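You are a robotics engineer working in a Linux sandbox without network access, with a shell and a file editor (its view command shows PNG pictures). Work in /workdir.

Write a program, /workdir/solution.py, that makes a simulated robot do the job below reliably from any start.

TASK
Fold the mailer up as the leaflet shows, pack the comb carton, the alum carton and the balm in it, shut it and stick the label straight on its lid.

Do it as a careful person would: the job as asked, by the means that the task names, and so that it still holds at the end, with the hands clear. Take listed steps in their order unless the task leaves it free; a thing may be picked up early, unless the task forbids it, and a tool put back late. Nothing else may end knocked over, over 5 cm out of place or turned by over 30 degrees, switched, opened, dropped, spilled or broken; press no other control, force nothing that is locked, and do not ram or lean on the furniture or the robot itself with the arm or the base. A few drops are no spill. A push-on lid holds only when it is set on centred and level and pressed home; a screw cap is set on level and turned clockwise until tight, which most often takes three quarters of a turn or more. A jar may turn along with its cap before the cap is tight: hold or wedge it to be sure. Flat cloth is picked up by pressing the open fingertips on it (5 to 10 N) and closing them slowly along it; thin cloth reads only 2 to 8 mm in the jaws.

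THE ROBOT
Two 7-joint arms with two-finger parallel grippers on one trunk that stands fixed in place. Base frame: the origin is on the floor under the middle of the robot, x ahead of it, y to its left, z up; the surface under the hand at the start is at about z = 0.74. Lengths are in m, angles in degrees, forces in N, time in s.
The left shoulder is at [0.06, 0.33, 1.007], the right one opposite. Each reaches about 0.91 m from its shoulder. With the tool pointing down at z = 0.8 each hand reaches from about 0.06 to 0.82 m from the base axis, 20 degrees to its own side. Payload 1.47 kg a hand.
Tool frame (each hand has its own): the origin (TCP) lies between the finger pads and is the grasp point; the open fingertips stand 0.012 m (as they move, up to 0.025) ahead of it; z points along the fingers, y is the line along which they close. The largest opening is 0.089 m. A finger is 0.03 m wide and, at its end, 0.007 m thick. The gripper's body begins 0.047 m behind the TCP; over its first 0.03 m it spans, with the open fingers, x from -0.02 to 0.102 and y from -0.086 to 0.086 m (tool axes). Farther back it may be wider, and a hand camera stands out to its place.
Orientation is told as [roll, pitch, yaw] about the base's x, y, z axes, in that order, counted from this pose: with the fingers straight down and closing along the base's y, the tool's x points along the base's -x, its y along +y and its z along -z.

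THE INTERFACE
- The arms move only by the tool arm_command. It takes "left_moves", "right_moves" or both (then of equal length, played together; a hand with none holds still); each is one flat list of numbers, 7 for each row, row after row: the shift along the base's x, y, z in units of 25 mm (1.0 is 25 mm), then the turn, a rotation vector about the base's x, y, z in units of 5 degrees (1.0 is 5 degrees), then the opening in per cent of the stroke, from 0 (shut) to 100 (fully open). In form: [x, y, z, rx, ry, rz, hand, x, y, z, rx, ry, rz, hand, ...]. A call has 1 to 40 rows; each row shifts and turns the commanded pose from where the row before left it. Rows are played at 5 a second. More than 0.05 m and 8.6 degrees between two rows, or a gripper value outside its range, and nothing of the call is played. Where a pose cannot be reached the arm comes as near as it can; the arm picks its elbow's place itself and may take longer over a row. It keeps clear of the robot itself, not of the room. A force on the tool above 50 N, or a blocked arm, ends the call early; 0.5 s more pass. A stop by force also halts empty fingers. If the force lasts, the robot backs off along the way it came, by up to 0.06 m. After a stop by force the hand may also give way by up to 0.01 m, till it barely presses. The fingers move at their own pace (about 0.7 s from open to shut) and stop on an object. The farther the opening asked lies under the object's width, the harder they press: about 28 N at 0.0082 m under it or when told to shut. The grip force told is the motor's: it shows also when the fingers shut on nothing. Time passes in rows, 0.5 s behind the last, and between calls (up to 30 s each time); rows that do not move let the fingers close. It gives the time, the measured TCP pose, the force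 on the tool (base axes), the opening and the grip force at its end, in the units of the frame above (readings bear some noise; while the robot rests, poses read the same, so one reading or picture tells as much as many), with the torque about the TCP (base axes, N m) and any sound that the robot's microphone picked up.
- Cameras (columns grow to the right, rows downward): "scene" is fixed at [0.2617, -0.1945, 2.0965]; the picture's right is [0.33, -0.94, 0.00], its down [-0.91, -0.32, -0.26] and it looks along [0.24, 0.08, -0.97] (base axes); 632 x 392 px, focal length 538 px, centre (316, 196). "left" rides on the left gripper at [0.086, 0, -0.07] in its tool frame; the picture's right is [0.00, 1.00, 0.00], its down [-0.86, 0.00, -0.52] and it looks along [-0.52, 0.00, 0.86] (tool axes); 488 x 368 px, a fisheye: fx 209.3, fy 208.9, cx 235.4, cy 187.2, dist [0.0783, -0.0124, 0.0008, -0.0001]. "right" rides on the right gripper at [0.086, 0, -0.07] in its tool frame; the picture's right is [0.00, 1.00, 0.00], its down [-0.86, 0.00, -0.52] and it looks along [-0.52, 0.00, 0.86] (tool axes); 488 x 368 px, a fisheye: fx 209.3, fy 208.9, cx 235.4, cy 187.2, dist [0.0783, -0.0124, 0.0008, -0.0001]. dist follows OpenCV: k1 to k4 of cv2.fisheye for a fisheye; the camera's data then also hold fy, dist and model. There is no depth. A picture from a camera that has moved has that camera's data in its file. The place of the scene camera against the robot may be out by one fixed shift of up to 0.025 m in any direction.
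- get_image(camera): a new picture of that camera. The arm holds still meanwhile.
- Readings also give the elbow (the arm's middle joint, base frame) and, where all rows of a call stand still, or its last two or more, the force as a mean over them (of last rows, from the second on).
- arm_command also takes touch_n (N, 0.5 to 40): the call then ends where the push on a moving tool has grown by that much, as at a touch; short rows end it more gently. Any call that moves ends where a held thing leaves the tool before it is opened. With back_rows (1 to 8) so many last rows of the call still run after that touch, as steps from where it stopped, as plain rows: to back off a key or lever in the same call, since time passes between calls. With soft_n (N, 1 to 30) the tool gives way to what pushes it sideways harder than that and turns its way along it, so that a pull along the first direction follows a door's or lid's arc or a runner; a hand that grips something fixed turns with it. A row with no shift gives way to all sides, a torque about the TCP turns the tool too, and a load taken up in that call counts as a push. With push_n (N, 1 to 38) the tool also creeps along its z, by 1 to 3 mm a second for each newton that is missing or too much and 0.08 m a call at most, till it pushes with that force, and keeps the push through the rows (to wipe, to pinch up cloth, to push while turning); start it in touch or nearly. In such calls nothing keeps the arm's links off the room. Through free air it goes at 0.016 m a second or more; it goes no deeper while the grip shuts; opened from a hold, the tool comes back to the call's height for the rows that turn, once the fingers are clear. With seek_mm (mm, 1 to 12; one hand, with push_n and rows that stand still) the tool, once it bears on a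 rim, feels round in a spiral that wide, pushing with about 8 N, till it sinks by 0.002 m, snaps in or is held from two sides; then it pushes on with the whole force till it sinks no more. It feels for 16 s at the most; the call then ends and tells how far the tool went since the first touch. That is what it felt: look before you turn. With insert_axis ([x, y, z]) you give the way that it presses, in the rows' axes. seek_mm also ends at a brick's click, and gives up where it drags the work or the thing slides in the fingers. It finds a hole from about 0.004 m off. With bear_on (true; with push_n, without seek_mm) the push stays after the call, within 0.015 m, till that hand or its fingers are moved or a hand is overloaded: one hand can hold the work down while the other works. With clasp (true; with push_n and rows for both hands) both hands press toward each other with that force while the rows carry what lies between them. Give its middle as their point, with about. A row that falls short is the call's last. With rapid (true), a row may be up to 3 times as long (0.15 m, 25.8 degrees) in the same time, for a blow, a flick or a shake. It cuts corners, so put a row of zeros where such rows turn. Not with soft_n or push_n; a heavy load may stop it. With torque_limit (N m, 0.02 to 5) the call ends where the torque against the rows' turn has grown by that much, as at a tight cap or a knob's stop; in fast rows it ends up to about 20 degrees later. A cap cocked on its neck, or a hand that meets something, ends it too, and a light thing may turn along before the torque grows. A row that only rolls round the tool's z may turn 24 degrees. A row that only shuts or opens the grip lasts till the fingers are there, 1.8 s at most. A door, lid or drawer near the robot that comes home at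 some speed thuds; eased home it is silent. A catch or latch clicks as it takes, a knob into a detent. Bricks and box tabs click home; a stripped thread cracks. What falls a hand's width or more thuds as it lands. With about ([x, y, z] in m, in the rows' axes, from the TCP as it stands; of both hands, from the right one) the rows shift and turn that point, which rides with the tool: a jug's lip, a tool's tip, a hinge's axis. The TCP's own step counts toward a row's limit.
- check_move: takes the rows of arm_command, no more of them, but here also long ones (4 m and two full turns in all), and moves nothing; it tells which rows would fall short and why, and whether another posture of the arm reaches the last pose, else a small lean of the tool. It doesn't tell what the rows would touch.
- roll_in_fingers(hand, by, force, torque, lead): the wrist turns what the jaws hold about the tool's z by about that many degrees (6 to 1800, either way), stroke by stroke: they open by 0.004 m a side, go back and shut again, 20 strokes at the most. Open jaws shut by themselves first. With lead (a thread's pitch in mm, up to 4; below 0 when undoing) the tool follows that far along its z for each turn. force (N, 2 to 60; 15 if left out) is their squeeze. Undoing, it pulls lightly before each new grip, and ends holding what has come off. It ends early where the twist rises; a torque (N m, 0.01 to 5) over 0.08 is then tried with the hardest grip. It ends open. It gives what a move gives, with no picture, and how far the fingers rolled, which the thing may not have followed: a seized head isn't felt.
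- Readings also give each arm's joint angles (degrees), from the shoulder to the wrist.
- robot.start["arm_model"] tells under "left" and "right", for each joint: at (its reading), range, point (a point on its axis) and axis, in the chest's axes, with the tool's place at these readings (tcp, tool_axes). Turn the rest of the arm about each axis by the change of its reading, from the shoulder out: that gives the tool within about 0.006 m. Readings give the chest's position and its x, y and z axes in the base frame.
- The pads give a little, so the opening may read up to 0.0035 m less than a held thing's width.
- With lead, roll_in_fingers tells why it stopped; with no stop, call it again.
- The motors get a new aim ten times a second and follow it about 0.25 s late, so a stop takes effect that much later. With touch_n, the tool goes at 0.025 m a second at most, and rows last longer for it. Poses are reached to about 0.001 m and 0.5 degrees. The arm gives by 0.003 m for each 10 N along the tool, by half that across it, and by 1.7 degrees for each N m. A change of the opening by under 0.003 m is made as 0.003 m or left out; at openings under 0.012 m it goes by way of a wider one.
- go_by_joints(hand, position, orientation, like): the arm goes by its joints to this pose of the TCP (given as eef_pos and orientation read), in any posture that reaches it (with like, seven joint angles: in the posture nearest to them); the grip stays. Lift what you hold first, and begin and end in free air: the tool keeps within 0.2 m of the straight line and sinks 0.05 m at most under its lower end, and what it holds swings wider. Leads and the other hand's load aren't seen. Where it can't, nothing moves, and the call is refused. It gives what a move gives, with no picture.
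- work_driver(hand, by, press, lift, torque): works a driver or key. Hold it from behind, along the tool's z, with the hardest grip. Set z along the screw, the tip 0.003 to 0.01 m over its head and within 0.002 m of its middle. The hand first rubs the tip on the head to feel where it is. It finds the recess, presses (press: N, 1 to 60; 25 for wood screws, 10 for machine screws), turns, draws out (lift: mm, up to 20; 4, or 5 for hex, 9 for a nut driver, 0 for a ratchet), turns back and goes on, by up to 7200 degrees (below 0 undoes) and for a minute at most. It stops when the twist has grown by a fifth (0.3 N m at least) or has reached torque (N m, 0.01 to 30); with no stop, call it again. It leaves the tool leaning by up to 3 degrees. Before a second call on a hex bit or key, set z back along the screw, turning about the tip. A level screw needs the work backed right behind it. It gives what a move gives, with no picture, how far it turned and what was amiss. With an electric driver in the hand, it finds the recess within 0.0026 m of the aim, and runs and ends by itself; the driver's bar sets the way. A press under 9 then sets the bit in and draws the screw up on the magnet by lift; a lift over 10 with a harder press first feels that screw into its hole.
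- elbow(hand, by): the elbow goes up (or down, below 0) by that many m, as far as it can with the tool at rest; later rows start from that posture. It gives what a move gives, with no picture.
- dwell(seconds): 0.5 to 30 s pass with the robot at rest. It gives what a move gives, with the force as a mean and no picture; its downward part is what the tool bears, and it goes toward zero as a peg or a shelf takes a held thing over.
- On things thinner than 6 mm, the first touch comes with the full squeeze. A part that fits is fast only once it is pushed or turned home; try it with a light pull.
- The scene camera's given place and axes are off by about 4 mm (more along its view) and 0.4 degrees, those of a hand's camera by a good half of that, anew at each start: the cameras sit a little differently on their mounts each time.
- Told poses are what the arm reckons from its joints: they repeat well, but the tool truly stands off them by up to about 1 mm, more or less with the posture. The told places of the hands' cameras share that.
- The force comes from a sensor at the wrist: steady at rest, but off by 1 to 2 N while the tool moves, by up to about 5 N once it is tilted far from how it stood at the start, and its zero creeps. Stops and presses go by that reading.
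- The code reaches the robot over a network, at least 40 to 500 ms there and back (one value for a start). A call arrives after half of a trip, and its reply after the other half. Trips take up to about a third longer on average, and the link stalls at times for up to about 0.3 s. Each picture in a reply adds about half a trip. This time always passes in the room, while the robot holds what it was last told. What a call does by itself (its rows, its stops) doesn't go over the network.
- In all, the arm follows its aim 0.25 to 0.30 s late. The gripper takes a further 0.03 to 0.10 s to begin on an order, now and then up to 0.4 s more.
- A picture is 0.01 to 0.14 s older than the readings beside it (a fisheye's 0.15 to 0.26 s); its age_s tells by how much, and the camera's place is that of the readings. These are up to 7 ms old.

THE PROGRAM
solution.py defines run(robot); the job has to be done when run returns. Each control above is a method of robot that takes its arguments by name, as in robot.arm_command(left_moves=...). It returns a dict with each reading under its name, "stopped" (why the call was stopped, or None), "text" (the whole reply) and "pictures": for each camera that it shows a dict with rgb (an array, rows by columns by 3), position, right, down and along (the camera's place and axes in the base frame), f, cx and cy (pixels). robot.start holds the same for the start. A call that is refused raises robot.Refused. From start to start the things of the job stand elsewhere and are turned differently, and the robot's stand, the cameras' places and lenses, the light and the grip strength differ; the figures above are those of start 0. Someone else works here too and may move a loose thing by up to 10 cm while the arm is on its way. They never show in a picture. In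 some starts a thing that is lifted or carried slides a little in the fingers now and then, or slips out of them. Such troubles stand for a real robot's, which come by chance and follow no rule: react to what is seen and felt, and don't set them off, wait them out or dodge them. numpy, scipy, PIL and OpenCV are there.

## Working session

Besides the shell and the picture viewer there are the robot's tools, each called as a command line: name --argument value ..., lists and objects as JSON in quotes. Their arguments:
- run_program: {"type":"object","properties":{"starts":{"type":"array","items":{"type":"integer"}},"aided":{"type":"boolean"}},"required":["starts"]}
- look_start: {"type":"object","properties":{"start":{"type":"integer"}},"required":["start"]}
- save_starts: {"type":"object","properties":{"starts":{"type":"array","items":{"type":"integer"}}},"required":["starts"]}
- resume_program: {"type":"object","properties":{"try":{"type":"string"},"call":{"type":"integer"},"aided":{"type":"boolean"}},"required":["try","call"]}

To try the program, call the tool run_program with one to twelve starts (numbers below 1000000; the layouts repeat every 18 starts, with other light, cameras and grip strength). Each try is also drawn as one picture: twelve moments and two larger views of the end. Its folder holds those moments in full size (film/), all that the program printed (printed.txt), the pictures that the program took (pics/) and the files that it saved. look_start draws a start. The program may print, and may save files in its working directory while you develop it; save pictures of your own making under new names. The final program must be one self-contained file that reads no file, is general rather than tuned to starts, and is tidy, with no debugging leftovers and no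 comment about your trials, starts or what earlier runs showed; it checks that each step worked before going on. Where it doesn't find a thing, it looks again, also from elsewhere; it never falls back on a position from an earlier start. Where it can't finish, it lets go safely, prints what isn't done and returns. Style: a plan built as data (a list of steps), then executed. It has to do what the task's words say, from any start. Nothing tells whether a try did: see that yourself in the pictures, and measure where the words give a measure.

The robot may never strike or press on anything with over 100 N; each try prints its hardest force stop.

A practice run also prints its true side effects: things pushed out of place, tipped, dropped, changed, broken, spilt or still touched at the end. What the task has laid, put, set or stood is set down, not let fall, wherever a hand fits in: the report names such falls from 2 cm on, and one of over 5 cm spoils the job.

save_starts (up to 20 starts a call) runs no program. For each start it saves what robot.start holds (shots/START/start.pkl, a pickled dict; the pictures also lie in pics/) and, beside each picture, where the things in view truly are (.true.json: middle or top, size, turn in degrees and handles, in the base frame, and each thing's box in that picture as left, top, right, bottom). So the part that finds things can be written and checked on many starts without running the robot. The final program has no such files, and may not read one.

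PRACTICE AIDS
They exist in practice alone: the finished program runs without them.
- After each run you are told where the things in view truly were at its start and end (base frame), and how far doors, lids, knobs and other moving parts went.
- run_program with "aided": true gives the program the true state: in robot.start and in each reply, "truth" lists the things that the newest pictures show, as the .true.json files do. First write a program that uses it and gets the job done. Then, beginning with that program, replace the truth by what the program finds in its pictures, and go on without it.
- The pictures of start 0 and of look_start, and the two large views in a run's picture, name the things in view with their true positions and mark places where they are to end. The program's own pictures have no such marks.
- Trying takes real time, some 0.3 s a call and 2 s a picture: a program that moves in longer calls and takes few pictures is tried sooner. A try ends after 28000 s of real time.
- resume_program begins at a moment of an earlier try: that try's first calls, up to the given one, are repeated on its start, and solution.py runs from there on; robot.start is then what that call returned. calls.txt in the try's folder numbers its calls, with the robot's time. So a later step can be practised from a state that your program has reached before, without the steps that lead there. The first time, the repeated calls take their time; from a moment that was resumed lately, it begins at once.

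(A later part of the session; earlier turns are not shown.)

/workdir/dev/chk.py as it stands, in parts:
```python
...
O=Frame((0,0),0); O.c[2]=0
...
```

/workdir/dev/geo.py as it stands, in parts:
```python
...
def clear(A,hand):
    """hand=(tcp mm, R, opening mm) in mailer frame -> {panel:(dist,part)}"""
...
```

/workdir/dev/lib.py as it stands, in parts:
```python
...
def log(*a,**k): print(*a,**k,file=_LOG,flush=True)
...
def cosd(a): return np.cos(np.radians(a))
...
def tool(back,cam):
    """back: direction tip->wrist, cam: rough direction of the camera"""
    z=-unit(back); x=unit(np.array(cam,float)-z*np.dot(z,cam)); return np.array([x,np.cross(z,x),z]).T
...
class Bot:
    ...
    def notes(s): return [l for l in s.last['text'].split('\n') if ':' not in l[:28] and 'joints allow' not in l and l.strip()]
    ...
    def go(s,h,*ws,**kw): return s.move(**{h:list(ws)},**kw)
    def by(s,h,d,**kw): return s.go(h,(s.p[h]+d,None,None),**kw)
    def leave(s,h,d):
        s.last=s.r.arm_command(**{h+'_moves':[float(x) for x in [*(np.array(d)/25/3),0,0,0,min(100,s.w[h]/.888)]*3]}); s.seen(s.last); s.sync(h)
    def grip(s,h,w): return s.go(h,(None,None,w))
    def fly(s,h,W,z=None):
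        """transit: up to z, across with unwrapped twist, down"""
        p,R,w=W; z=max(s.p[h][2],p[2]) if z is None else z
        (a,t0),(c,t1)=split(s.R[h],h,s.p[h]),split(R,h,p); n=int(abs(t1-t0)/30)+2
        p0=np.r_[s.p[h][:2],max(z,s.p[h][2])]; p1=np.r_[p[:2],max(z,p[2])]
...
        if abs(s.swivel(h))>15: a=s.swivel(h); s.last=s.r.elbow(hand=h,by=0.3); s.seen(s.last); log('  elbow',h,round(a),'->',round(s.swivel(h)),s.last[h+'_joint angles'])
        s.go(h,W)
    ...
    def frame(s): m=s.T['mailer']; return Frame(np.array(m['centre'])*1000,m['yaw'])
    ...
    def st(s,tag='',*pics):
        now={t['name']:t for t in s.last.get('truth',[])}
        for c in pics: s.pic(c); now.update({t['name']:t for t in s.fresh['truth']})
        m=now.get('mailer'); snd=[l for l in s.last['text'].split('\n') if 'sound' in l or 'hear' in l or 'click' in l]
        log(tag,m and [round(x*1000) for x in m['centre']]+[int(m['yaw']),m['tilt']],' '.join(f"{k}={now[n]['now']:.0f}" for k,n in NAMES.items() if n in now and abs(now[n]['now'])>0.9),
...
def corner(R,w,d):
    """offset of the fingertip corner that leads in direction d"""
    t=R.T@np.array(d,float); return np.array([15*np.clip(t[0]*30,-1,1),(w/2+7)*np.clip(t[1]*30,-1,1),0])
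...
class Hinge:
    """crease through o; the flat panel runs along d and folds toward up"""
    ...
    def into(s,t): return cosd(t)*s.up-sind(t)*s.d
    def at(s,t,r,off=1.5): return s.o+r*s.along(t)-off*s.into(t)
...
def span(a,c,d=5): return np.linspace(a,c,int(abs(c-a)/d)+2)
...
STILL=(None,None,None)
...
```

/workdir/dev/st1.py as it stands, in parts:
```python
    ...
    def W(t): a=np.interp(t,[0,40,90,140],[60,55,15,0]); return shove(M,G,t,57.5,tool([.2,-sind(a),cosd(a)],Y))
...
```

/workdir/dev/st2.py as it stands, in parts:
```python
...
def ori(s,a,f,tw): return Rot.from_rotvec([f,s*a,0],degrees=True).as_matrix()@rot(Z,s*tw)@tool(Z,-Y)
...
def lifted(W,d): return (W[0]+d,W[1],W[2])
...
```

resume_program --try "025_start17" --call 67 --aided true

```text
start 17: the program ran to its end; ended at 227 s after 50 calls; force stops 0; side effects: order box front is still touched; picture: runs/029_start17/film.png
truly, at the start (base frame, m): mailer middle [0.523, 0.006, 0.741], turned -84.0 degrees; comb carton middle [0.725, 0.213, 0.748], turned 43.0 degrees; mailer inside top [0.527, 0.006, 0.743], turned -84.0 degrees; alum carton middle [0.626, 0.296, 0.748], turned 26.0 degrees; balm middle [0.421, 0.208, 0.748], turned -79.0 degrees; label middle [0.534, -0.373, 0.815], turned -97.0 degrees; mailer left inner wall middle [0.505, 0.192, 0.741], turned to -0.0 degrees (shut 90.0, open 0.0); mailer left wall top middle [0.508, 0.157, 0.741], turned to -0.0 degrees (shut 90.0, open 0.0); mailer left outer wall middle [0.512, 0.121, 0.741], turned to -0.0 degrees (shut 90.0, open 0.0); mailer left front ear middle [0.44, 0.097, 0.741], turned to -0.0 degrees (shut 90.0, open 0.0); mailer left back ear middle [0.587, 0.112, 0.741], turned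 to 0.0 degrees (shut 90.0, open 0.0); mailer right front ear middle [0.459, -0.1, 0.741], turned to -0.0 degrees (shut 90.0, open 0.0); mailer front wall middle [0.448, -0.002, 0.741], turned to 0.0 degrees (shut 90.0, open 0.0); mailer left lid wing middle [0.662, 0.116, 0.741], turned to 0.0 degrees (shut 90.0, open 0.0); mailer right outer wall middle [0.535, -0.109, 0.741], turned to -0.0 degrees (shut 90.0, open 0.0); mailer right wall top middle [0.539, -0.145, 0.741], turned to -0.0 degrees (shut 90.0, open 0.0)
truly, at the end (base frame, m): mailer middle [0.456, -0.038, 0.742], turned -88.0 degrees; comb carton middle [0.725, 0.213, 0.748], turned 43.0 degrees; mailer inside top [0.46, -0.038, 0.743], turned -88.0 degrees; alum carton middle [0.626, 0.296, 0.748], turned 26.0 degrees; balm middle [0.421, 0.208, 0.748], turned -79.0 degrees; label middle [0.534, -0.373, 0.815], turned -97.0 degrees; mailer right front ear middle [0.412, -0.138, 0.772], turned to -13.0 degrees (shut 90.0, open 0.0); mailer left wall top middle [0.453, 0.042, 0.807], turned to 80.2 degrees (shut 90.0, open 0.0); mailer front wall middle [0.412, -0.04, 0.774], turned to 89.6 degrees (shut 90.0, open 0.0); mailer left inner wall middle [0.453, 0.038, 0.776], turned to 99.1 degrees (shut 90.0, open 0.0); mailer left front ear middle [0.428, 0.041, 0.772], turned to 89.3 degrees (shut 90.0, open 0.0); mailer left outer wall middle [0.453, 0.045, 0.774], turned to 89.6 degrees (shut 90.0, open 0.0); mailer right outer wall middle [0.46, -0.154, 0.742], turned to 0.8 degrees (shut 90.0, open 0.0); mailer left back ear middle [0.498, 0.044, 0.778], turned to 89.1 degrees (shut 90.0, open 0.0); mailer right back ear middle [0.52, -0.135, 0.767], turned to -0.6 degrees (shut 90.0, open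 0.0); mailer right wall top middle [0.462, -0.19, 0.743], turned to 1.2 degrees (shut 90.0, open 0.0)
truly, parts that move: mailer left inner wall turns from 90 (shut) to 0 (open) degrees: -0 at the start, -0 to 103.5 on the way, 99.1 at the end; mailer left wall top turns from 90 (shut) to 0 (open) degrees: -0 at the start, -0.6 to 100.1 on the way, 80.2 at the end; mailer left outer wall turns from 90 (shut) to 0 (open) degrees: -0 at the start, -0 to 90.4 on the way, 89.6 at the end; mailer left front ear turns from 90 (shut) to 0 (open) degrees: -0 at the start, -13.1 to 145.1 on the way, 89.3 at the end; mailer left back ear turns from 90 (shut) to 0 (open) degrees: 0 at the start, -1.1 to 117.2 on the way, 89.1 at the end; mailer right front ear turns from 90 (shut) to 0 (open) degrees: -0 at the start, -13.1 to -0 on the way, -13 at the end; mailer front wall turns from 90 (shut) to 0 (open) degrees: 0 at the start, 0 to 94.1 on the way, 89.6 at the end; mailer left lid wing turns from 90 (shut) to 0 (open) degrees: 0 at the start, 0 to 46.5 on the way, 21.1 at the end
```

```bash
cd /workdir; dev/last 1 240 | sed 's/ rfe=-13//; s/ rbe=-1//; s/ rlw=1//; s/ rwt=1//; s/ e .*[0-9]$//' | tail -n +5
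```

```text
moved [459, -39, 742, -88, 0] fw=89 bw=64 lfe=-13 R[1.1, 2.2, 5.3]
behind [458, -39, 742, -88, 0] fw=89 lbe=-1 R[0.6, 1.6, 6.0]
30 [457, -39, 743, -88, 1] fw=91 lfe=-13 lbe=13 R[1.5, 1.0, 6.1]
60 [457, -40, 745, -88, 4] fw=94 lfe=-13 lbe=33 L[-2.5, -0.2, -0.2] R[2.6, 0.1, 6.3]
90 [457, -41, 745, -88, 4] fw=94 lfe=-13 lbe=75 L[-4.5, 0.8, -0.1] R[3.3, -0.7, 7.1]
145 [459, -45, 741, -90, 0] fw=90 bw=70 lfe=-13 lbe=117 llw=46 L[-3.9, -1.4, 1.6] R[7.9, 0.6, 6.7]
rel [457, -40, 742, -88, 0] fw=90 bw=67 lbe=61 llw=21 R[2.7, 0.2, 6.0]
behind [457, -40, 742, -88, 0] fw=90 bw=67 lfe=-13 R[1.3, 0.2, 5.9]
30 [458, -40, 742, -89, 0] fw=90 lfe=27 lbe=61 L[-1.3, -2.4, 0.2] R[1.3, 1.0, 5.3]
60 [457, -40, 742, -88, 0] fw=90 lfe=56 lbe=61 L[-2.0, -1.5, -0.3] R[1.9, 0.4, 5.7]
90 [457, -40, 742, -88, 0] fw=90 lfe=86 lbe=61 llw=21 L[-1.0, -1.8, -0.2] R[1.7, 0.6, 5.5]
166 [456, -40, 742, -88, 0] fw=90 bw=67 lfe=145 lbe=61 llw=21 R[2.2, 0.1, 5.9]
rel [456, -40, 742, -88, 0] fw=90 lfe=75 lbe=61 llw=21 R[2.0, 0.5, 5.6]
== left2 from call 96
rolled [455, -43, 774, -88, 15] fw=80 bw=65 lfe=75 row=3 rwt=4 riw=3 R[1.3, 0.9, 0.3]
under [455, -42, 774, -88, 15] fw=80 bw=65 lfe=75 row=3 rwt=4 riw=3 R[1.3, 0.6, 0.5]
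flat [458, -39, 742, -88, 1] fw=88 bw=64 lfe=76 lbe=61 low=26 lwt=15 liw=12 row=1 L[-1.2, -0.9, -0.8] R[2.9, -1.9, 5.5]
60 w0 [457, -39, 742, -88, 0] fw=89 bw=60 lfe=86 lbe=68 low=56 lwt=7 liw=6 L[-0.3, -1.4, -0.6] R[1.5, 0.9, 4.0]
90 w0 [457, -39, 742, -88, 0] fw=90 lfe=89 lbe=87 llw=21 low=86 lwt=6 liw=5 R[1.6, 1.1, 4.6]
140 w48 [457, -39, 742, -88, 0] fw=90 lfe=90 lbe=90 llw=21 low=90 lwt=36 liw=13 R[0.9, 1.4, 3.8]
180 w56 [457, -39, 741, -88, 0] fw=90 lfe=89 lbe=89 llw=21 low=90 lwt=76 liw=10 R[1.8, 0.1, 5.8]
225 w42 [456, -39, 741, -88, 0] fw=90 bw=57 lfe=90 lbe=90 low=90 lwt=100 liw=31 L[0.9, -0.3, 1.2] R[1.2, 0.4, 5.0]
245 w32 [456, -39, 742, -88, 0] fw=90 bw=57 lfe=90 lbe=90 low=90 lwt=100 liw=53 L[1.3, 0.1, 0.9] R[1.4, 0.2, 5.2]
255 w26 [456, -38, 741, -88, 0] fw=90 bw=57 lfe=89 lbe=89 low=90 lwt=99 liw=62 L[2.8, -0.2, -0.7] R[0.1, 0.8, 5.0]
265 w21 [456, -37, 742, -88, 0] fw=90 bw=57 lfe=89 lbe=89 low=89 lwt=92 liw=72 L[4.9, -0.7, -0.1] R[-2.8, 0.8, 4.6]
275 w16 [457, -36, 741, -88, 0] fw=90 bw=57 lfe=89 lbe=89 low=89 lwt=77 liw=94 L[4.6, -1.1, 5.2] R[-4.5, 1.5, 3.4]
pinch 13.6 [457, -36, 741, -88, 0] fw=89 bw=57 lfe=89 lbe=89 low=90 lwt=72 liw=103 L[2.8, -1.9, 6.4] R[-3.9, 1.0, 3.8]
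open [456, -38, 742, -88, 0] fw=90 lfe=89 lbe=89 low=90 lwt=79 liw=100 R[0.3, 0.1, 5.1]
up [456, -38, 742, -88, 0] fw=90 lfe=89 lbe=89 low=90 lwt=80 liw=99 R[1.5, -0.4, 6.0]
== end at call 117
```

```bash
cd /workdir/dev; cat > s/t.py <<'E'
from chk import *
exec(open('/workdir/dev/st2.py').read())
def Wb(R,t,z,wall=67,r=31):
    Gw=Hinge([80,43.5,1.5],Y); G=Hinge(Gw.at(wall,z,0),X,Gw.into(wall)); c=G.at(t,r); c[2]=z
    return O.W(c,R,0,corner(R,0,G.into(max(t,12))*[1,1,0]))
res=[]
for a in (35,42,50):
  for f in (-10,0,10):
    for tw in (-160,-180,-200):
      for z in (18,):
        R=ori(1,a,f,tw); out=[]
        for t,walls in ((-15,(63,72)),(30,(70,82)),(90,(64,76)),(140,(55,68))):
            m=(99,'')
            for wl in walls:
                c=geo.clear(dict(fw=90,bw=wl,rfe=-13,rbe=t),Wb(R,t,z))
                m=min(m,*[(float(d),k+':'+p) for k,(d,p) in c.items() if k not in('rbe','table','row','floor') and not(k=='bw' and t>130)])
            out.append(m)
        res.append((a,f,tw,z,out,float(c['table'][0])))
for name,key in (('all',lambda r:min(o[0] for o in r[4])),('start',lambda r:min(o[0] for o in r[4][:2])),('end',lambda r:min(o[0] for o in r[4][2:]))):
    print(name)
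    for r in sorted(res,key=key)[::-1][:4]: print(r)
E
./py s/t.py
```

```text
all
(50, -10, -180, 18, [(3.2, 'rlw:link-'), (5.2, 'rlw:link-'), (9.6, 'riw:link+'), (4.2, 'rlw:cam')], 7.3)
(50, 10, -180, 18, [(5.5, 'rlw:link-'), (7.6, 'rlw:link-'), (3.3, 'bw:tip-'), (1.9, 'rlw:cam')], 2.8)
(50, 10, -200, 18, [(-0.1, 'rlw:link-'), (5.6, 'riw:link+'), (5.6, 'riw:link+'), (14.5, 'rwt:link+')], 7.2)
(50, 0, -200, 18, [(-1.1, 'rlw:link-'), (7.0, 'riw:link+'), (-0.4, 'rlw:link-'), (16.2, 'rwt:link+')], 7.9)
start
(50, 10, -160, 18, [(11.5, 'rlw:body'), (14.2, 'rlw:body'), (3.9, 'riw:link+'), (-1.3, 'rlw:cam')], -3.4)
(50, 10, -180, 18, [(5.5, 'rlw:link-'), (7.6, 'rlw:link-'), (3.3, 'bw:tip-'), (1.9, 'rlw:cam')], 2.8)
(42, 10, -160, 18, [(5.3, 'rlw:body'), (9.0, 'rlw:body'), (-0.7, 'rlw:cam'), (-1.4, 'rlw:cam')], -1.3)
(50, 0, -180, 18, [(3.3, 'rlw:link-'), (7.0, 'rlw:link-'), (8.9, 'bw:tip-'), (-1.2, 'rlw:cam')], 7.3)
end
(42, 10, -200, 18, [(-1.4, 'rlw:body'), (4.6, 'rlw:link-'), (8.4, 'rlw:body'), (11.1, 'rlw:cam')], 8.5)
(50, 10, -200, 18, [(-0.1, 'rlw:link-'), (5.6, 'riw:link+'), (5.6, 'riw:link+'), (14.5, 'rwt:link+')], 7.2)
(50, -10, -180, 18, [(3.2, 'rlw:link-'), (5.2, 'rlw:link-'), (9.6, 'riw:link+'), (4.2, 'rlw:cam')], 7.3)
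(50, 10, -180, 18, [(5.5, 'rlw:link-'), (7.6, 'rlw:link-'), (3.3, 'bw:tip-'), (1.9, 'rlw:cam')], 2.8)
```

```bash
cd /workdir/dev; cat > st3.py <<'E'
def seat(b,s=-1):
    h=H[s>0]; M=b.frame(); R=tool([0,-.1,1],Y); log(b.notes())
    b.grip(h,0); b.go(h,M.W([s*80,-10,80],R),M.W([s*80,-10,72],R)); b.go(h,*[STILL]*8,push_n=10); b.st('seat'); log(b.notes()); b.leave(h,[0,0,40]); b.st('off')
def upright(b,s=-1):
    h=H[s>0]; M=b.frame(); G=Hinge([s*50,43.5,1.5],Y); R=ori(s,38,0,180)
    W=lambda t:M.W(G.at(t,170,1.5+25*cosd(t)),R,0,(-15,0,0))
    b.fly(h,lifted(W(45),M.R@[s*70,0,0]),960); b.go(h,W(45)); b.st('behind',H[s<0])
    for a,c in ((45,80),(80,92),(92,104)): b.go(h,*[W(t) for t in span(a,c)],STILL); b.st(f'{c}')
    b.go(h,*[W(t) for t in span(104,45)]); b.st('rel'); b.by(h,M.R@[s*70,0,0]); b.st('','scene')
E
./mk 117 seat,upright
```

```text
(no output)
```

resume_program --try "029_start17" --call 117 --aided true

```text
start 17: the program ran to its end; ended at 250 s after 15 calls; force stops 0; side effects: order box front is still touched; picture: runs/030_start17/film.png
truly, at the start (base frame, m): mailer middle [0.523, 0.006, 0.741], turned -84.0 degrees; comb carton middle [0.725, 0.213, 0.748], turned 43.0 degrees; mailer inside top [0.527, 0.006, 0.743], turned -84.0 degrees; alum carton middle [0.626, 0.296, 0.748], turned 26.0 degrees; balm middle [0.421, 0.208, 0.748], turned -79.0 degrees; label middle [0.534, -0.373, 0.815], turned -97.0 degrees; mailer left inner wall middle [0.505, 0.192, 0.741], turned to -0.0 degrees (shut 90.0, open 0.0); mailer left wall top middle [0.508, 0.157, 0.741], turned to -0.0 degrees (shut 90.0, open 0.0); mailer left outer wall middle [0.512, 0.121, 0.741], turned to -0.0 degrees (shut 90.0,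 open 0.0); mailer left front ear middle [0.44, 0.097, 0.741], turned to -0.0 degrees (shut 90.0, open 0.0); mailer left back ear middle [0.587, 0.112, 0.741], turned to 0.0 degrees (shut 90.0, open 0.0); mailer right front ear middle [0.459, -0.1, 0.741], turned to -0.0 degrees (shut 90.0, open 0.0); mailer front wall middle [0.448, -0.002, 0.741], turned to 0.0 degrees (shut 90.0, open 0.0); mailer left lid wing middle [0.662, 0.116, 0.741], turned to 0.0 degrees (shut 90.0, open 0.0); mailer right outer wall middle [0.535, -0.109, 0.741], turned to -0.0 degrees (shut 90.0, open 0.0); mailer right wall top middle [0.539, -0.145, 0.741], turned to -0.0 degrees (shut 90.0, open 0.0)
truly, at the end (base frame, m): mailer middle [0.456, -0.039, 0.742], turned -88.0 degrees; comb carton middle [0.725, 0.213, 0.748], turned 43.0 degrees; mailer inside top [0.46, -0.038, 0.744], turned -88.0 degrees; alum carton middle [0.626, 0.296, 0.748], turned 26.0 degrees; balm middle [0.421, 0.208, 0.748], turned -79.0 degrees; label middle [0.534, -0.373, 0.815], turned -97.0 degrees; mailer right front ear middle [0.412, -0.138, 0.772], turned to -13.0 degrees (shut 90.0, open 0.0); mailer front wall middle [0.412, -0.04, 0.774], turned to 90.4 degrees (shut 90.0, open 0.0); mailer right outer wall middle [0.46, -0.155, 0.742], turned to 0.8 degrees (shut 90.0, open 0.0); mailer right back ear middle [0.502, -0.136, 0.773], turned to -0.6 degrees (shut 90.0, open 0.0); mailer right lid wing middle [0.494, -0.133, 0.848], turned to 1.1 degrees (shut 90.0, open 0.0); mailer back wall middle [0.498, -0.037, 0.775], turned to 91.0 degrees (shut 90.0, open 0.0); mailer lid middle [0.491, -0.037, 0.849], turned to 6.5 degrees (shut 90.0, open 0.0); mailer right wall top middle [0.461,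 -0.19, 0.743], turned to 1.1 degrees (shut 90.0, open 0.0); mailer left front ear middle [0.428, 0.041, 0.772], turned to 89.3 degrees (shut 90.0, open 0.0); mailer left inner wall middle [0.453, 0.038, 0.776], turned to 90.8 degrees (shut 90.0, open 0.0)
truly, parts that move: mailer left inner wall turns from 90 (shut) to 0 (open) degrees: -0 at the start, -0 to 103.5 on the way, 90.8 at the end; mailer left wall top turns from 90 (shut) to 0 (open) degrees: -0 at the start, -0.6 to 100.1 on the way, 88.6 at the end; mailer left outer wall turns from 90 (shut) to 0 (open) degrees: -0 at the start, -0 to 90.4 on the way, 89.5 at the end; mailer left front ear turns from 90 (shut) to 0 (open) degrees: -0 at the start, -13.1 to 145.1 on the way, 89.3 at the end; mailer left back ear turns from 90 (shut) to 0 (open) degrees: 0 at the start, -1.1 to 117.2 on the way, 89.1 at the end; mailer right front ear turns from 90 (shut) to 0 (open) degrees: -0 at the start, -13.1 to -0 on the way, -13 at the end; mailer front wall turns from 90 (shut) to 0 (open) degrees: 0 at the start, 0 to 94.1 on the way, 90.4 at the end; mailer left lid wing turns from 90 (shut) to 0 (open) degrees: 0 at the start, 0 to 46.5 on the way, 21 at the end
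```

```bash
cd /workdir; dev/last 1 240 | sed 's/ rfe=-13//; s/ rbe=-1//; s/ rlw=1//; s/ rwt=1//; s/ e .*[0-9]$//'; ls runs/029_start17/pics runs/030*/pics
```

```text
/workdir/runs/030_start17
== seat from call 117
['taken']
seat [456, -38, 741, -88, 0] fw=90 lfe=90 lbe=90 llw=21 low=90 lwt=88 liw=91 L[-1.8, -3.7, 10.4] R[0.5, 0.7, 4.4]
[]
off [456, -38, 742, -88, 0] fw=90 lfe=89 lbe=89 llw=21 low=90 lwt=89 liw=91 R[0.3, 0.5, 4.7]
== upright from call 121
  elbow left -17 -> -10 [23.7, 25.9, -17.6, 91.9, 50.6, 65.6, -12.7]
behind [456, -38, 742, -88, 0] fw=90 bw=57 tf=1 lfe=89 llw=21 R[-0.1, 0.4, 5.0]
80 [456, -38, 742, -88, 0] fw=90 bw=79 l=1 tf=1 llw=21 R[0.4, 0.1, 5.1]
92 [456, -38, 742, -88, 0] fw=90 bw=90 l=3 tf=1 llw=21 R[0.4, -0.0, 4.9]
104 [455, -38, 743, -88, 2] fw=91 bw=91 l=20 tf=2 llw=21 R[1.3, -1.7, 5.4]
rel [456, -39, 742, -88, 1] fw=90 bw=91 l=6 lfe=89 liw=91 R[0.9, -0.1, 5.7]
 [456, -39, 742, -88, 1] fw=90 bw=91 l=6 lfe=89 liw=91 R[1.2, 0.1, 5.8]
== end at call 132
runs/029_start17/pics:
091_scene.json
091_scene.png
101_scene.json
101_scene.png
129_left.json
129_left.png
144_right.json
144_right.png
147_left.json
147_left.png
148_scene.json
148_scene.png

runs/030_start17/pics:
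150_scene.json
150_scene.png
160_right.json
160_right.png
166_scene.json
166_scene.png
```

```bash
cd /workdir/dev; wc -l *.py; cat mk; cat last; cat lib.py
```

```text
   35 cam.py
   35 chk.py
   18 e1.py
   25 e2.py
   19 e3.py
   23 e4.py
   36 e5.py
   18 e6.py
   37 e7.py
   35 f1.py
  117 geo.py
  138 lib.py
   94 lib0.py
   52 st1.py
   53 st2.py
    9 st3.py
    9 und.py
  753 total
#!/bin/bash
# mk OFFSET stage,stage
cd /workdir/dev; (cat lib.py st[0-9].py; echo "OFFSET=$1; STAGES=[$2]") > ../solution.py; python -m py_compile ../solution.py
#!/bin/bash
d=$(ls -d /workdir/runs/* | tail -${1:-1} | head -1); echo $d; cut -c1-${2:-260} $(find $d -name log.txt)
import numpy as np, cv2
from scipy.spatial.transform import Rotation as Rot
_LOG=open('log.txt','w')
def log(*a,**k): print(*a,**k,file=_LOG,flush=True)
R0=np.diag([-1.,1.,-1.]); X,Y,Z=np.eye(3); H=('left','right'); SIDE={'left':-1,'right':1}
def unit(v): v=np.array(v,float); return v/np.linalg.norm(v)
def rot(ax,deg): return Rot.from_rotvec(unit(ax)*np.radians(deg)).as_matrix()
def rpy2R(o): return Rot.from_euler('xyz',o,degrees=True).as_matrix()@R0
def R2rpy(R): return Rot.from_matrix(R@R0.T).as_euler('xyz',degrees=True)
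def sind(a): return np.sin(np.radians(a))
def cosd(a): return np.cos(np.radians(a))
def tipz(w): return 55*np.sqrt(1-((w/2-9)/55)**2)-29.9
def tool(back,cam):
    """back: direction tip->wrist, cam: rough direction of the camera"""
    z=-unit(back); x=unit(np.array(cam,float)-z*np.dot(z,cam)); return np.array([x,np.cross(z,x),z]).T
def split(R,h,p):
    b=-R[:,2]; ax=np.cross(Z,b); n=np.linalg.norm(ax)
    sw=ax/n*np.arctan2(n,b[2]) if n>1e-9 else np.zeros(3)
    x=Rot.from_rotvec(-sw).apply(R[:,0]); t=np.degrees(np.arctan2(-x[1],-x[0]))
    d=p+b*247-[60,-330*SIDE[h],0]; lo=np.degrees(np.arctan2(d[1],d[0]))-360
    return sw,(t-lo)%360+lo
def join(sw,t): return Rot.from_rotvec(sw).as_matrix()@rot(Z,t)@R0
class Fail(Exception): pass
class Frame:
    def __init__(s,c,yaw): s.c=np.array([c[0],c[1],740.]); s.R=rot(Z,yaw); s.yaw=yaw
    def P(s,p): return s.c+s.R@np.array(p,float)
    def inv(s,p): return s.R.T@(np.array(p)-s.c)
    def W(s,p,R,w=0,off=(0,0,0)):
        Rw=s.R@R
        return (s.P(p)-Rw@(np.array(off,float)+[0,0,tipz(w)]),Rw,w)
    def T(s,W): return (s.P(W[0]),s.R@W[1],W[2])
O=Frame((0,0),0); O.c[2]=0
class Bot:
    def __init__(s,robot):
        s.r=robot; s.last=robot.start; s.p={}; s.R={}; s.w={}; s.T={}; s.seen(robot.start)
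        for h in H: s.sync(h); s.w[h]=s.gap(h) if s.gap(h)>4 else 0
    def seen(s,r):
        for t in r.get('truth',[]): s.T[t['name']]=t
    def pos(s,h): return np.array(s.last[h+'_eef_pos'])*1000
    def ori(s,h): return rpy2R(s.last[h+'_orientation'])
    def F(s,h): return np.array(s.last[h+'_contact_force'])
    def gap(s,h): return min(88.8,s.last[h+'_opening']*1000)
    def sync(s,h): s.p[h]=s.pos(h); s.R[h]=s.ori(h)
    def tip(s,h,off=(0,0,0)): return s.pos(h)+s.ori(h)@(np.array(off,float)+[0,0,tipz(s.gap(h))])
    def notes(s): return [l for l in s.last['text'].split('\n') if ':' not in l[:28] and 'joints allow' not in l and l.strip()]
    def move(s,step=40,ang=8.,left=None,right=None,soft=False,**kw):
        paths={h:w for h,w in (('left',left),('right',right)) if w}
        cur={h:(s.p[h],s.R[h],s.w[h]) for h in paths}; out={h:[] for h in paths}
        for i in range(len(next(iter(paths.values())))):
            tg={}; k=1
            for h in paths:
                p,R,w=[c if x is None else x for x,c in zip(paths[h][i],cur[h])]
                d=np.array(p,float)-cur[h][0]; rv=Rot.from_matrix(R@cur[h][1].T).as_rotvec(degrees=True)
                tg[h]=(np.array(p,float),R,w,d,rv); k=max(k,int(np.ceil(np.linalg.norm(d)/step-1e-6)),int(np.ceil(np.linalg.norm(rv)/ang-1e-6)))
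            for h in paths:
                p,R,w,d,rv=tg[h]; out[h]+=[[*(d/k/25),*(rv/k/5),min(100,w/0.888)]]*k; cur[h]=(p,R,w)
        for a in range(0,len(next(iter(out.values()))),40):
            s.last=s.r.arm_command(**{h+'_moves':[float(x) for r in out[h][a:a+40] for x in r] for h in out},**kw); s.seen(s.last)
            if s.last['stopped']: break
        for h in paths: s.p[h],s.R[h],s.w[h]=cur[h]
        if s.last['stopped']:
            for h in paths: s.sync(h)
            if 'touch_n' not in kw: log('STOP',s.last['stopped'][:200]); s.say(); raise Fail()
        for h in paths:
            if 'push_n' in kw: s.sync(h)
            e=np.linalg.norm(s.pos(h)-s.p[h]); a=np.degrees(Rot.from_matrix(s.ori(h)@s.R[h].T).magnitude())
            if e>10 or a>4:
                log('SHORT',h,round(e,1),round(a,1),s.notes()); s.say(); s.sync(h)
                if not soft: raise Fail()
        return s.last
    def go(s,h,*ws,**kw): return s.move(**{h:list(ws)},**kw)
    def by(s,h,d,**kw): return s.go(h,(s.p[h]+d,None,None),**kw)
    def leave(s,h,d):
        s.last=s.r.arm_command(**{h+'_moves':[float(x) for x in [*(np.array(d)/25/3),0,0,0,min(100,s.w[h]/.888)]*3]}); s.seen(s.last); s.sync(h)
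    def grip(s,h,w): return s.go(h,(None,None,w))
    def fly(s,h,W,z=None):
        """transit: up to z, across with unwrapped twist, down"""
        p,R,w=W; z=max(s.p[h][2],p[2]) if z is None else z
        (a,t0),(c,t1)=split(s.R[h],h,s.p[h]),split(R,h,p); n=int(abs(t1-t0)/30)+2
        p0=np.r_[s.p[h][:2],max(z,s.p[h][2])]; p1=np.r_[p[:2],max(z,p[2])]
        s.go(h,(p0,None,None),*[(p0+(p1-p0)*f,join(a+(c-a)*f,t0+(t1-t0)*f),w) for f in np.linspace(0,1,n)[1:]])
        if abs(s.swivel(h))>15: a=s.swivel(h); s.last=s.r.elbow(hand=h,by=0.3); s.seen(s.last); log('  elbow',h,round(a),'->',round(s.swivel(h)),s.last[h+'_joint angles'])
        s.go(h,W)
    def swivel(s,h):
        sh=np.array([60,-330*SIDE[h],1007.]); a=unit(s.pos(h)-s.ori(h)[:,2]*247-sh); e=np.array(s.last[h+'_elbow'])*1000-sh; n=unit(np.cross(Z,a))
        return np.degrees(np.arctan2(e@n,e@np.cross(a,n)))
    def home(s,h):
        s.last=s.r.go_by_joints(hand=h,position=[0.40,-0.27*SIDE[h],1.0],orientation=[0,0,180],like=[10*SIDE[h],-15,0,115,0,80,10*SIDE[h]]); s.seen(s.last); s.sync(h)
    def bear(s,h,n): s.go(h,*[(None,None,None)]*6,push_n=n,bear_on=True,insert_axis=[0,0,-1])
    def say(s):
        for h in H: log(' ',h[0],np.round(s.pos(h),1).tolist(),s.last[h+'_orientation'],'F',s.last[h+'_contact_force'],'w',s.gap(h),s.last[h+'_joint angles'])
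    def pic(s,c):
        r=s.r.get_image(camera=c); s.seen(r); s.fresh=r
        return r['pictures'][c]
    def frame(s): m=s.T['mailer']; return Frame(np.array(m['centre'])*1000,m['yaw'])
    def ang(s,n): return s.T[NAMES[n]]['now']
    def st(s,tag='',*pics):
        now={t['name']:t for t in s.last.get('truth',[])}
        for c in pics: s.pic(c); now.update({t['name']:t for t in s.fresh['truth']})
        m=now.get('mailer'); snd=[l for l in s.last['text'].split('\n') if 'sound' in l or 'hear' in l or 'click' in l]
        log(tag,m and [round(x*1000) for x in m['centre']]+[int(m['yaw']),m['tilt']],' '.join(f"{k}={now[n]['now']:.0f}" for k,n in NAMES.items() if n in now and abs(now[n]['now'])>0.9),
            *[h[0].upper()+str(np.round(s.frame().R.T@s.F(h),1).tolist()) for h in H if np.linalg.norm(s.F(h))>1.5],'e',*[int(s.swivel(h)) for h in H],*snd)
NAMES={'fw':'mailer front wall','bw':'mailer back wall','l':'mailer lid','tf':'mailer tuck flap'}
for _s in H:
    for _k,_n in dict(fe='front ear',be='back ear',lw='lid wing',ow='outer wall',wt='wall top',iw='inner wall').items(): NAMES[_s[0]+_k]=f'mailer {_s} {_n}'
def corner(R,w,d):
    """offset of the fingertip corner that leads in direction d"""
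    t=R.T@np.array(d,float); return np.array([15*np.clip(t[0]*30,-1,1),(w/2+7)*np.clip(t[1]*30,-1,1),0])
def press(b,M,h,p,R,n=15,w=0):
    off=corner(R,w,-Z)
    b.fly(h,M.W([p[0],p[1],9],R,w,off),860)
    b.go(h,M.W([p[0],p[1],-4],R,w,off),touch_n=3,step=1); b.bear(h,n)
def need(ok,msg=''):
    if not ok: log('NEED',msg); raise Fail(msg)
class Hinge:
    """crease through o; the flat panel runs along d and folds toward up"""
    def __init__(s,o,d,up=Z): s.o=np.array(o,float); s.d=unit(d); s.up=unit(up); s.ax=np.cross(s.d,s.up)
    def along(s,t): return cosd(t)*s.d+sind(t)*s.up
    def into(s,t): return cosd(t)*s.up-sind(t)*s.d
    def at(s,t,r,off=1.5): return s.o+r*s.along(t)-off*s.into(t)
    def turn(s,t,p): return s.o+rot(s.ax,t)@(np.array(p,float)-s.o)
def shove(M,G,t,r,R,w=0,off=1.5): return M.W(G.at(t,r,off),R,w,corner(R,w,G.into(t)))
def span(a,c,d=5): return np.linspace(a,c,int(abs(c-a)/d)+2)
def blend(t,ts,vs): return np.array([np.interp(t,ts,c) for c in np.array(vs,float).T])
STILL=(None,None,None)
class Count:
    def __init__(s,r): s._r=r; s.n=OFFSET
    def __getattr__(s,k):
        f=getattr(s._r,k)
        if not callable(f) or k=='Refused': return f
        def g(**kw): s.n+=1; return f(**kw)
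        return g
def run(robot):
    robot=Count(robot); b=Bot(robot)
    try:
        for f in STAGES: log('==',f.__name__,'from call',robot.n); f(b)
        log('== end at call',robot.n)
    except Fail: log('FAILED at call',robot.n)
```

```bash
cd /workdir/dev; cat st1.py st2.py st3.py
```

```text
def start(b):
    for h in H: b.home(h)
    b.pic('scene'); M=b.frame(); N=Frame(M.c+[-40,0,0],-92); R=tool(Z,Y); h='left'
    b.fly(h,M.W([0,0,6],R,88),860); b.go(h,*[STILL]*8,push_n=8); b.st('on')
    b.go(h,(b.p[h]+N.c-M.c,rot(Z,N.yaw-M.yaw)@b.R[h],None),step=10,ang=3); b.leave(h,[0,0,30]); b.st('dragged')
def edge_lift(b,M,h,G,p,out,N,A,cam,name,down=4):
    w=50; out=unit(out); R=tool(out*sind(5)+Z*cosd(5),cam); off=np.array([0,w/2*np.sign(R[:,1]@out),0])
    edge=lambda:np.round(M.inv(b.tip(h,off)),1).tolist()
    p=np.array(p,float); b.fly(h,M.W(p+8*out+3*Z,R,w,off),850)
    b.go(h,*[STILL]*8,push_n=down,insert_axis=[0,0,-1]); b.st(f'table {edge()}')
    for k in range(4):
        b.go(h,*[STILL]*6,push_n=9,insert_axis=list(M.R@-out)); b.st(f'push {edge()}')
        if b.F(h)@M.R@out>6.5 and (np.array(edge())-p)@out<2: break
    for a,c in zip(A,A[1:]):
        b.by(h,M.R@(G.turn(c,p)-G.turn(a,p)),step=4,push_n=N,insert_axis=list(M.R@rot(G.ax,(a+c)/2)@-out)); b.st(f'up {c} {edge()}'); need(b.ang(name)>c/5)
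    b.leave(h,M.R@(out*35-Z*5))
def front(b):
    b.pic('scene'); M=b.frame(); h='right'
    RL=tool([-.6,-.06,.8],[0,1,0])
    press(b,M,'left',(-5,33),RL,25); b.st('held','scene'); M=b.frame()
    G=Hinge([32,-43.5,1.5],-Y)
    edge_lift(b,M,h,G,[32,-110,0],-Y,9,[0,12,26,42],X,'fw'); b.st('rel'); need(b.ang('fw')>8); M=b.frame()
    R=tool([0,-sind(35),cosd(35)],X)
    b.go(h,*[M.W(p,R,26,(0,13,0)) for p in [[32,-125,20],[32,-125,6],[32,-107,6]]+[G.at(t,66.5)+[0,4,-6] for t in (20,30,45,60,75)]]); b.st('75')
    b.by(h,M.R@[0,-65,-20]); b.st('rel'); need(b.ang('fw')>25)
    M=b.frame()
    G=Hinge([45,-43.5,1.5],-Y)
    def W(t): a=np.interp(t,[0,40,90,140],[60,55,15,0]); return shove(M,G,t,57.5,tool([.2,-sind(a),cosd(a)],Y))
    b.fly(h,M.W([40,-125,20],tool([.1,-sind(45),cosd(45)],Y),0,(15,0,0)),860)
    b.go(h,*[W(t) for t in span(30,155)],STILL); b.st('over')
    b.go(h,*[W(t) for t in span(155,75,10)]); b.by(h,[0,0,80]); b.st('rel')
    b.leave('left',[0,0,30]); b.by('left',[0,0,100])
def back(b):
    h='right'; b.fly(h,(np.array([400,-270,1000.]),b.R[h],0)); b.st('','scene'); M=b.frame()
    RL=tool([-.2,0,1],-X)
    press(b,M,'left',(-25,-2),RL,25); b.st('held','scene'); M=b.frame()
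    G=Hinge([0,43.5,1.5],Y)
    edge_lift(b,M,h,G,[90,180.6,0],[.337,.941,0],6,[0,10,25,42,60],[.941,-.337,0],'bw',7); b.st('rel'); need(b.ang('bw')>10)
def WB(t):
    G=Hinge([50,43.5,1.5],Y); R=tool([sind(38),0,cosd(38)],Y); r=np.interp(t,[90,125],[168,110])
    return O.W(G.at(t,r,np.interp(t,[0,40,88],[30,26,1.5])),R,0,(-15,np.interp(t,[90,105],[-7,7]),0))
def back2(b):
    h='right'; M=b.frame(); W=lambda t:M.T(WB(t)); p=W(14)
    b.fly(h,(p[0]+M.R@[45,0,0],p[1],0),900); b.go(h,p); b.st('under')
    b.go(h,*[W(t) for t in span(14,76)],STILL); b.st('76')
    b.go(h,*[W(t) for t in span(76,30,10)]); b.st('rel')
    b.leave('left',[0,0,30]); b.by('left',[0,0,70]); M=b.frame()
    press(b,M,'left',(-190,0),tool([-.15,0,1],-X),25,52); b.st('held'); M=b.frame()
    for a,c in ((30,90),(90,120),(120,143)):
        b.go(h,*[W(t) for t in span(a,c)],STILL); b.st(f'{c}')
    b.go(h,*[W(t) for t in span(143,60,10)]); b.st('rel')
    b.by(h,M.R@[60,0,20]); b.leave('left',[0,0,30]); b.by('left',[0,0,100]); b.st('done','scene'); b.say()
def Whold(s,w=0,up=0):
    """s: side of the holder"""
    R=tool([s*sind(15),0,cosd(15)],[s,0,0]); return O.W([s*52,-43.5,30+up],R,w)
def ori(s,a,f,tw): return Rot.from_rotvec([f,s*a,0],degrees=True).as_matrix()@rot(Z,s*tw)@tool(Z,-Y)
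def blade(R,c,n):
    P=np.array([[x,y,z] for x in (-15,15) for y,z in ((-7,0),(7,0),(-13,-11),(13,-11))])@R.T
    return O.W(c-n*(P@n).max(),R)
def Wear(s,e,t,wall):
    R=ori(s,38,np.interp(t,[40,90],[0,12]),-90) if e>0 else ori(s,35,0,-90)
    Gw=Hinge([s*80,e*43.5,1.5],e*Y); G=Hinge(Gw.at(wall,26 if e>0 else 34,0),s*X,Gw.into(wall))
    r=np.interp(t,[0,45,90,140],[29,34,33,28]) if e>0 else 28
    y=np.sign(R[1,1])*e*np.interp(t,[75,105],[-7,7])
    return O.W(G.at(t,r,1.5+4*abs(cosd(t))*(t>90)),R,0,(15,y,0))
def lifted(W,d): return (W[0]+d,W[1],W[2])
def Wside(s,t):
    """t: direction of the inner wall, 0 flat, 90 up, 270 home"""
    tau=np.interp(t,[0,120,180,215,240],[40,40,20,10,0]); R=rot(Y,s*tau)@tool([0,-np.interp(t,[60,140],[0,.2]),1],Y); y=np.sign(R[0,1])*s
    if t<=90:
        G=Hinge([s*83.2,-15,1.5],s*X); r=100; gap=max(0,(135-r)*np.tan(np.radians(40-t)))
        return O.W(G.at(t,r,1.5+gap),R,0,(0,-7*y,0))
    G=Hinge([s*79.7,-15,67],s*X); p=G.at(t,np.interp(t,[90,150],[34.5,47]),5); k=np.interp(t,[150,170],[7,0])
    w=np.interp(t,[90,140],[0,48]) if t<140 else max(48*(t<180),(np.interp(t,[225,245],[84.7,88])-s*p[0])/cosd(tau))
    p[2]+=np.interp(t,[245,262,270,275],[0,6,6,3])
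    return O.W(p+R[:,2]*-3*np.clip((t-60)/80,0,1),R,w,(0,-(w/2+k)*y,0))
def rolled(W,s,piv,a):
    G=Hinge([-s*piv,0,0],s*X); return (G.turn(a,W[0]),rot(G.ax,a)@W[1],W[2])
def take(b,s):
    h=H[s>0]; M=b.frame()
    b.fly(h,M.T(lifted(Whold(s,44),[0,-6,45])),900); b.go(h,M.T(lifted(Whold(s,44),[0,-6,0])))
    b.go(h,M.T(Whold(s,14))); b.grip(h,0); b.st(f'grip {b.gap(h)}')
    b.go(h,*[STILL]*6,push_n=4,insert_axis=[0,0,-1]); b.st('down','scene')
def ears(b,s):
    h=H[s>0]; M=b.frame()
    for e,wall,top in ((1,67,145),(-1,90,166)):
        W=lambda t:M.T(Wear(s,e,t,wall)); p=lifted(W(-20),M.R@[0,e*10,0])
        b.fly(h,lifted(p,M.R@[s*35,0,60]),900); b.go(h,p); b.st('behind')
        for a,c in ((-20,30),(30,60),(60,90),(90,top)): b.go(h,*[W(t) for t in span(a,c,10)],STILL); b.st(f'{c}')
        b.go(h,*[W(t) for t in span(top,top/2,15)]); b.by(h,M.R@[s*40,0,60]); b.st('rel')
def side(b,s):
    h,g=H[s>0],H[s<0]; M=b.frame(); piv,a=(218,11) if s<0 else (85,22)
    P=(M.inv(b.p[g]),M.R.T@b.R[g],0); W=lambda t:M.T(Wside(s,t)); t0=35 if s<0 else 52
    end=Hinge([-s*piv,0,0],s*X).turn(a,[s*219,-15,0]); R=Wside(s,0)[1]; y=np.sign(R[0,1])*s
    U=lambda du,dz:M.W(end+[s*du,0,dz],R,0,(0,-7*y,0))
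    b.fly(h,U(40,10),930); b.go(g,*[M.T(rolled(P,s,piv,k)) for k in span(0,a)]); b.st('rolled',h)
    b.go(h,U(20,-40),U(-12,-42)); b.st('under')
    b.move(**{h:[W(t0)],g:[M.T(P)]},step=8); b.st('flat')
    for a,c in ((t0,60),(60,90),(90,140),(140,180),(180,225),(225,245),(245,255),(255,265),(265,275)):
        b.go(h,*[W(t) for t in span(a,c,8 if c<250 else 3)],STILL); b.st(f'{c} w{b.gap(h):.0f}')
    b.grip(h,0); b.st(f'pinch {b.gap(h)}'); b.pic(g)
    b.grip(h,30); b.st('open'); b.by(h,[0,0,70]); b.st('up',h,'scene')
def left1(b):
    b.fly('left',(np.array([400,270,1000.]),b.R['left'],0)); take(b,1); b.by('right',[0,-40,0],step=10); b.by('right',[-45,0,0],step=10); b.st('moved'); ears(b,-1)
def left2(b): side(b,-1)
def seat(b,s=-1):
    h=H[s>0]; M=b.frame(); R=tool([0,-.1,1],Y); log(b.notes())
    b.grip(h,0); b.go(h,M.W([s*80,-10,80],R),M.W([s*80,-10,72],R)); b.go(h,*[STILL]*8,push_n=10); b.st('seat'); log(b.notes()); b.leave(h,[0,0,40]); b.st('off')
def upright(b,s=-1):
    h=H[s>0]; M=b.frame(); G=Hinge([s*50,43.5,1.5],Y); R=ori(s,38,0,180)
    W=lambda t:M.W(G.at(t,170,1.5+25*cosd(t)),R,0,(-15,0,0))
    b.fly(h,lifted(W(45),M.R@[s*70,0,0]),960); b.go(h,W(45)); b.st('behind',H[s<0])
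    for a,c in ((45,80),(80,92),(92,104)): b.go(h,*[W(t) for t in span(a,c)],STILL); b.st(f'{c}')
    b.go(h,*[W(t) for t in span(104,45)]); b.st('rel'); b.by(h,M.R@[s*70,0,0]); b.st('','scene')
```

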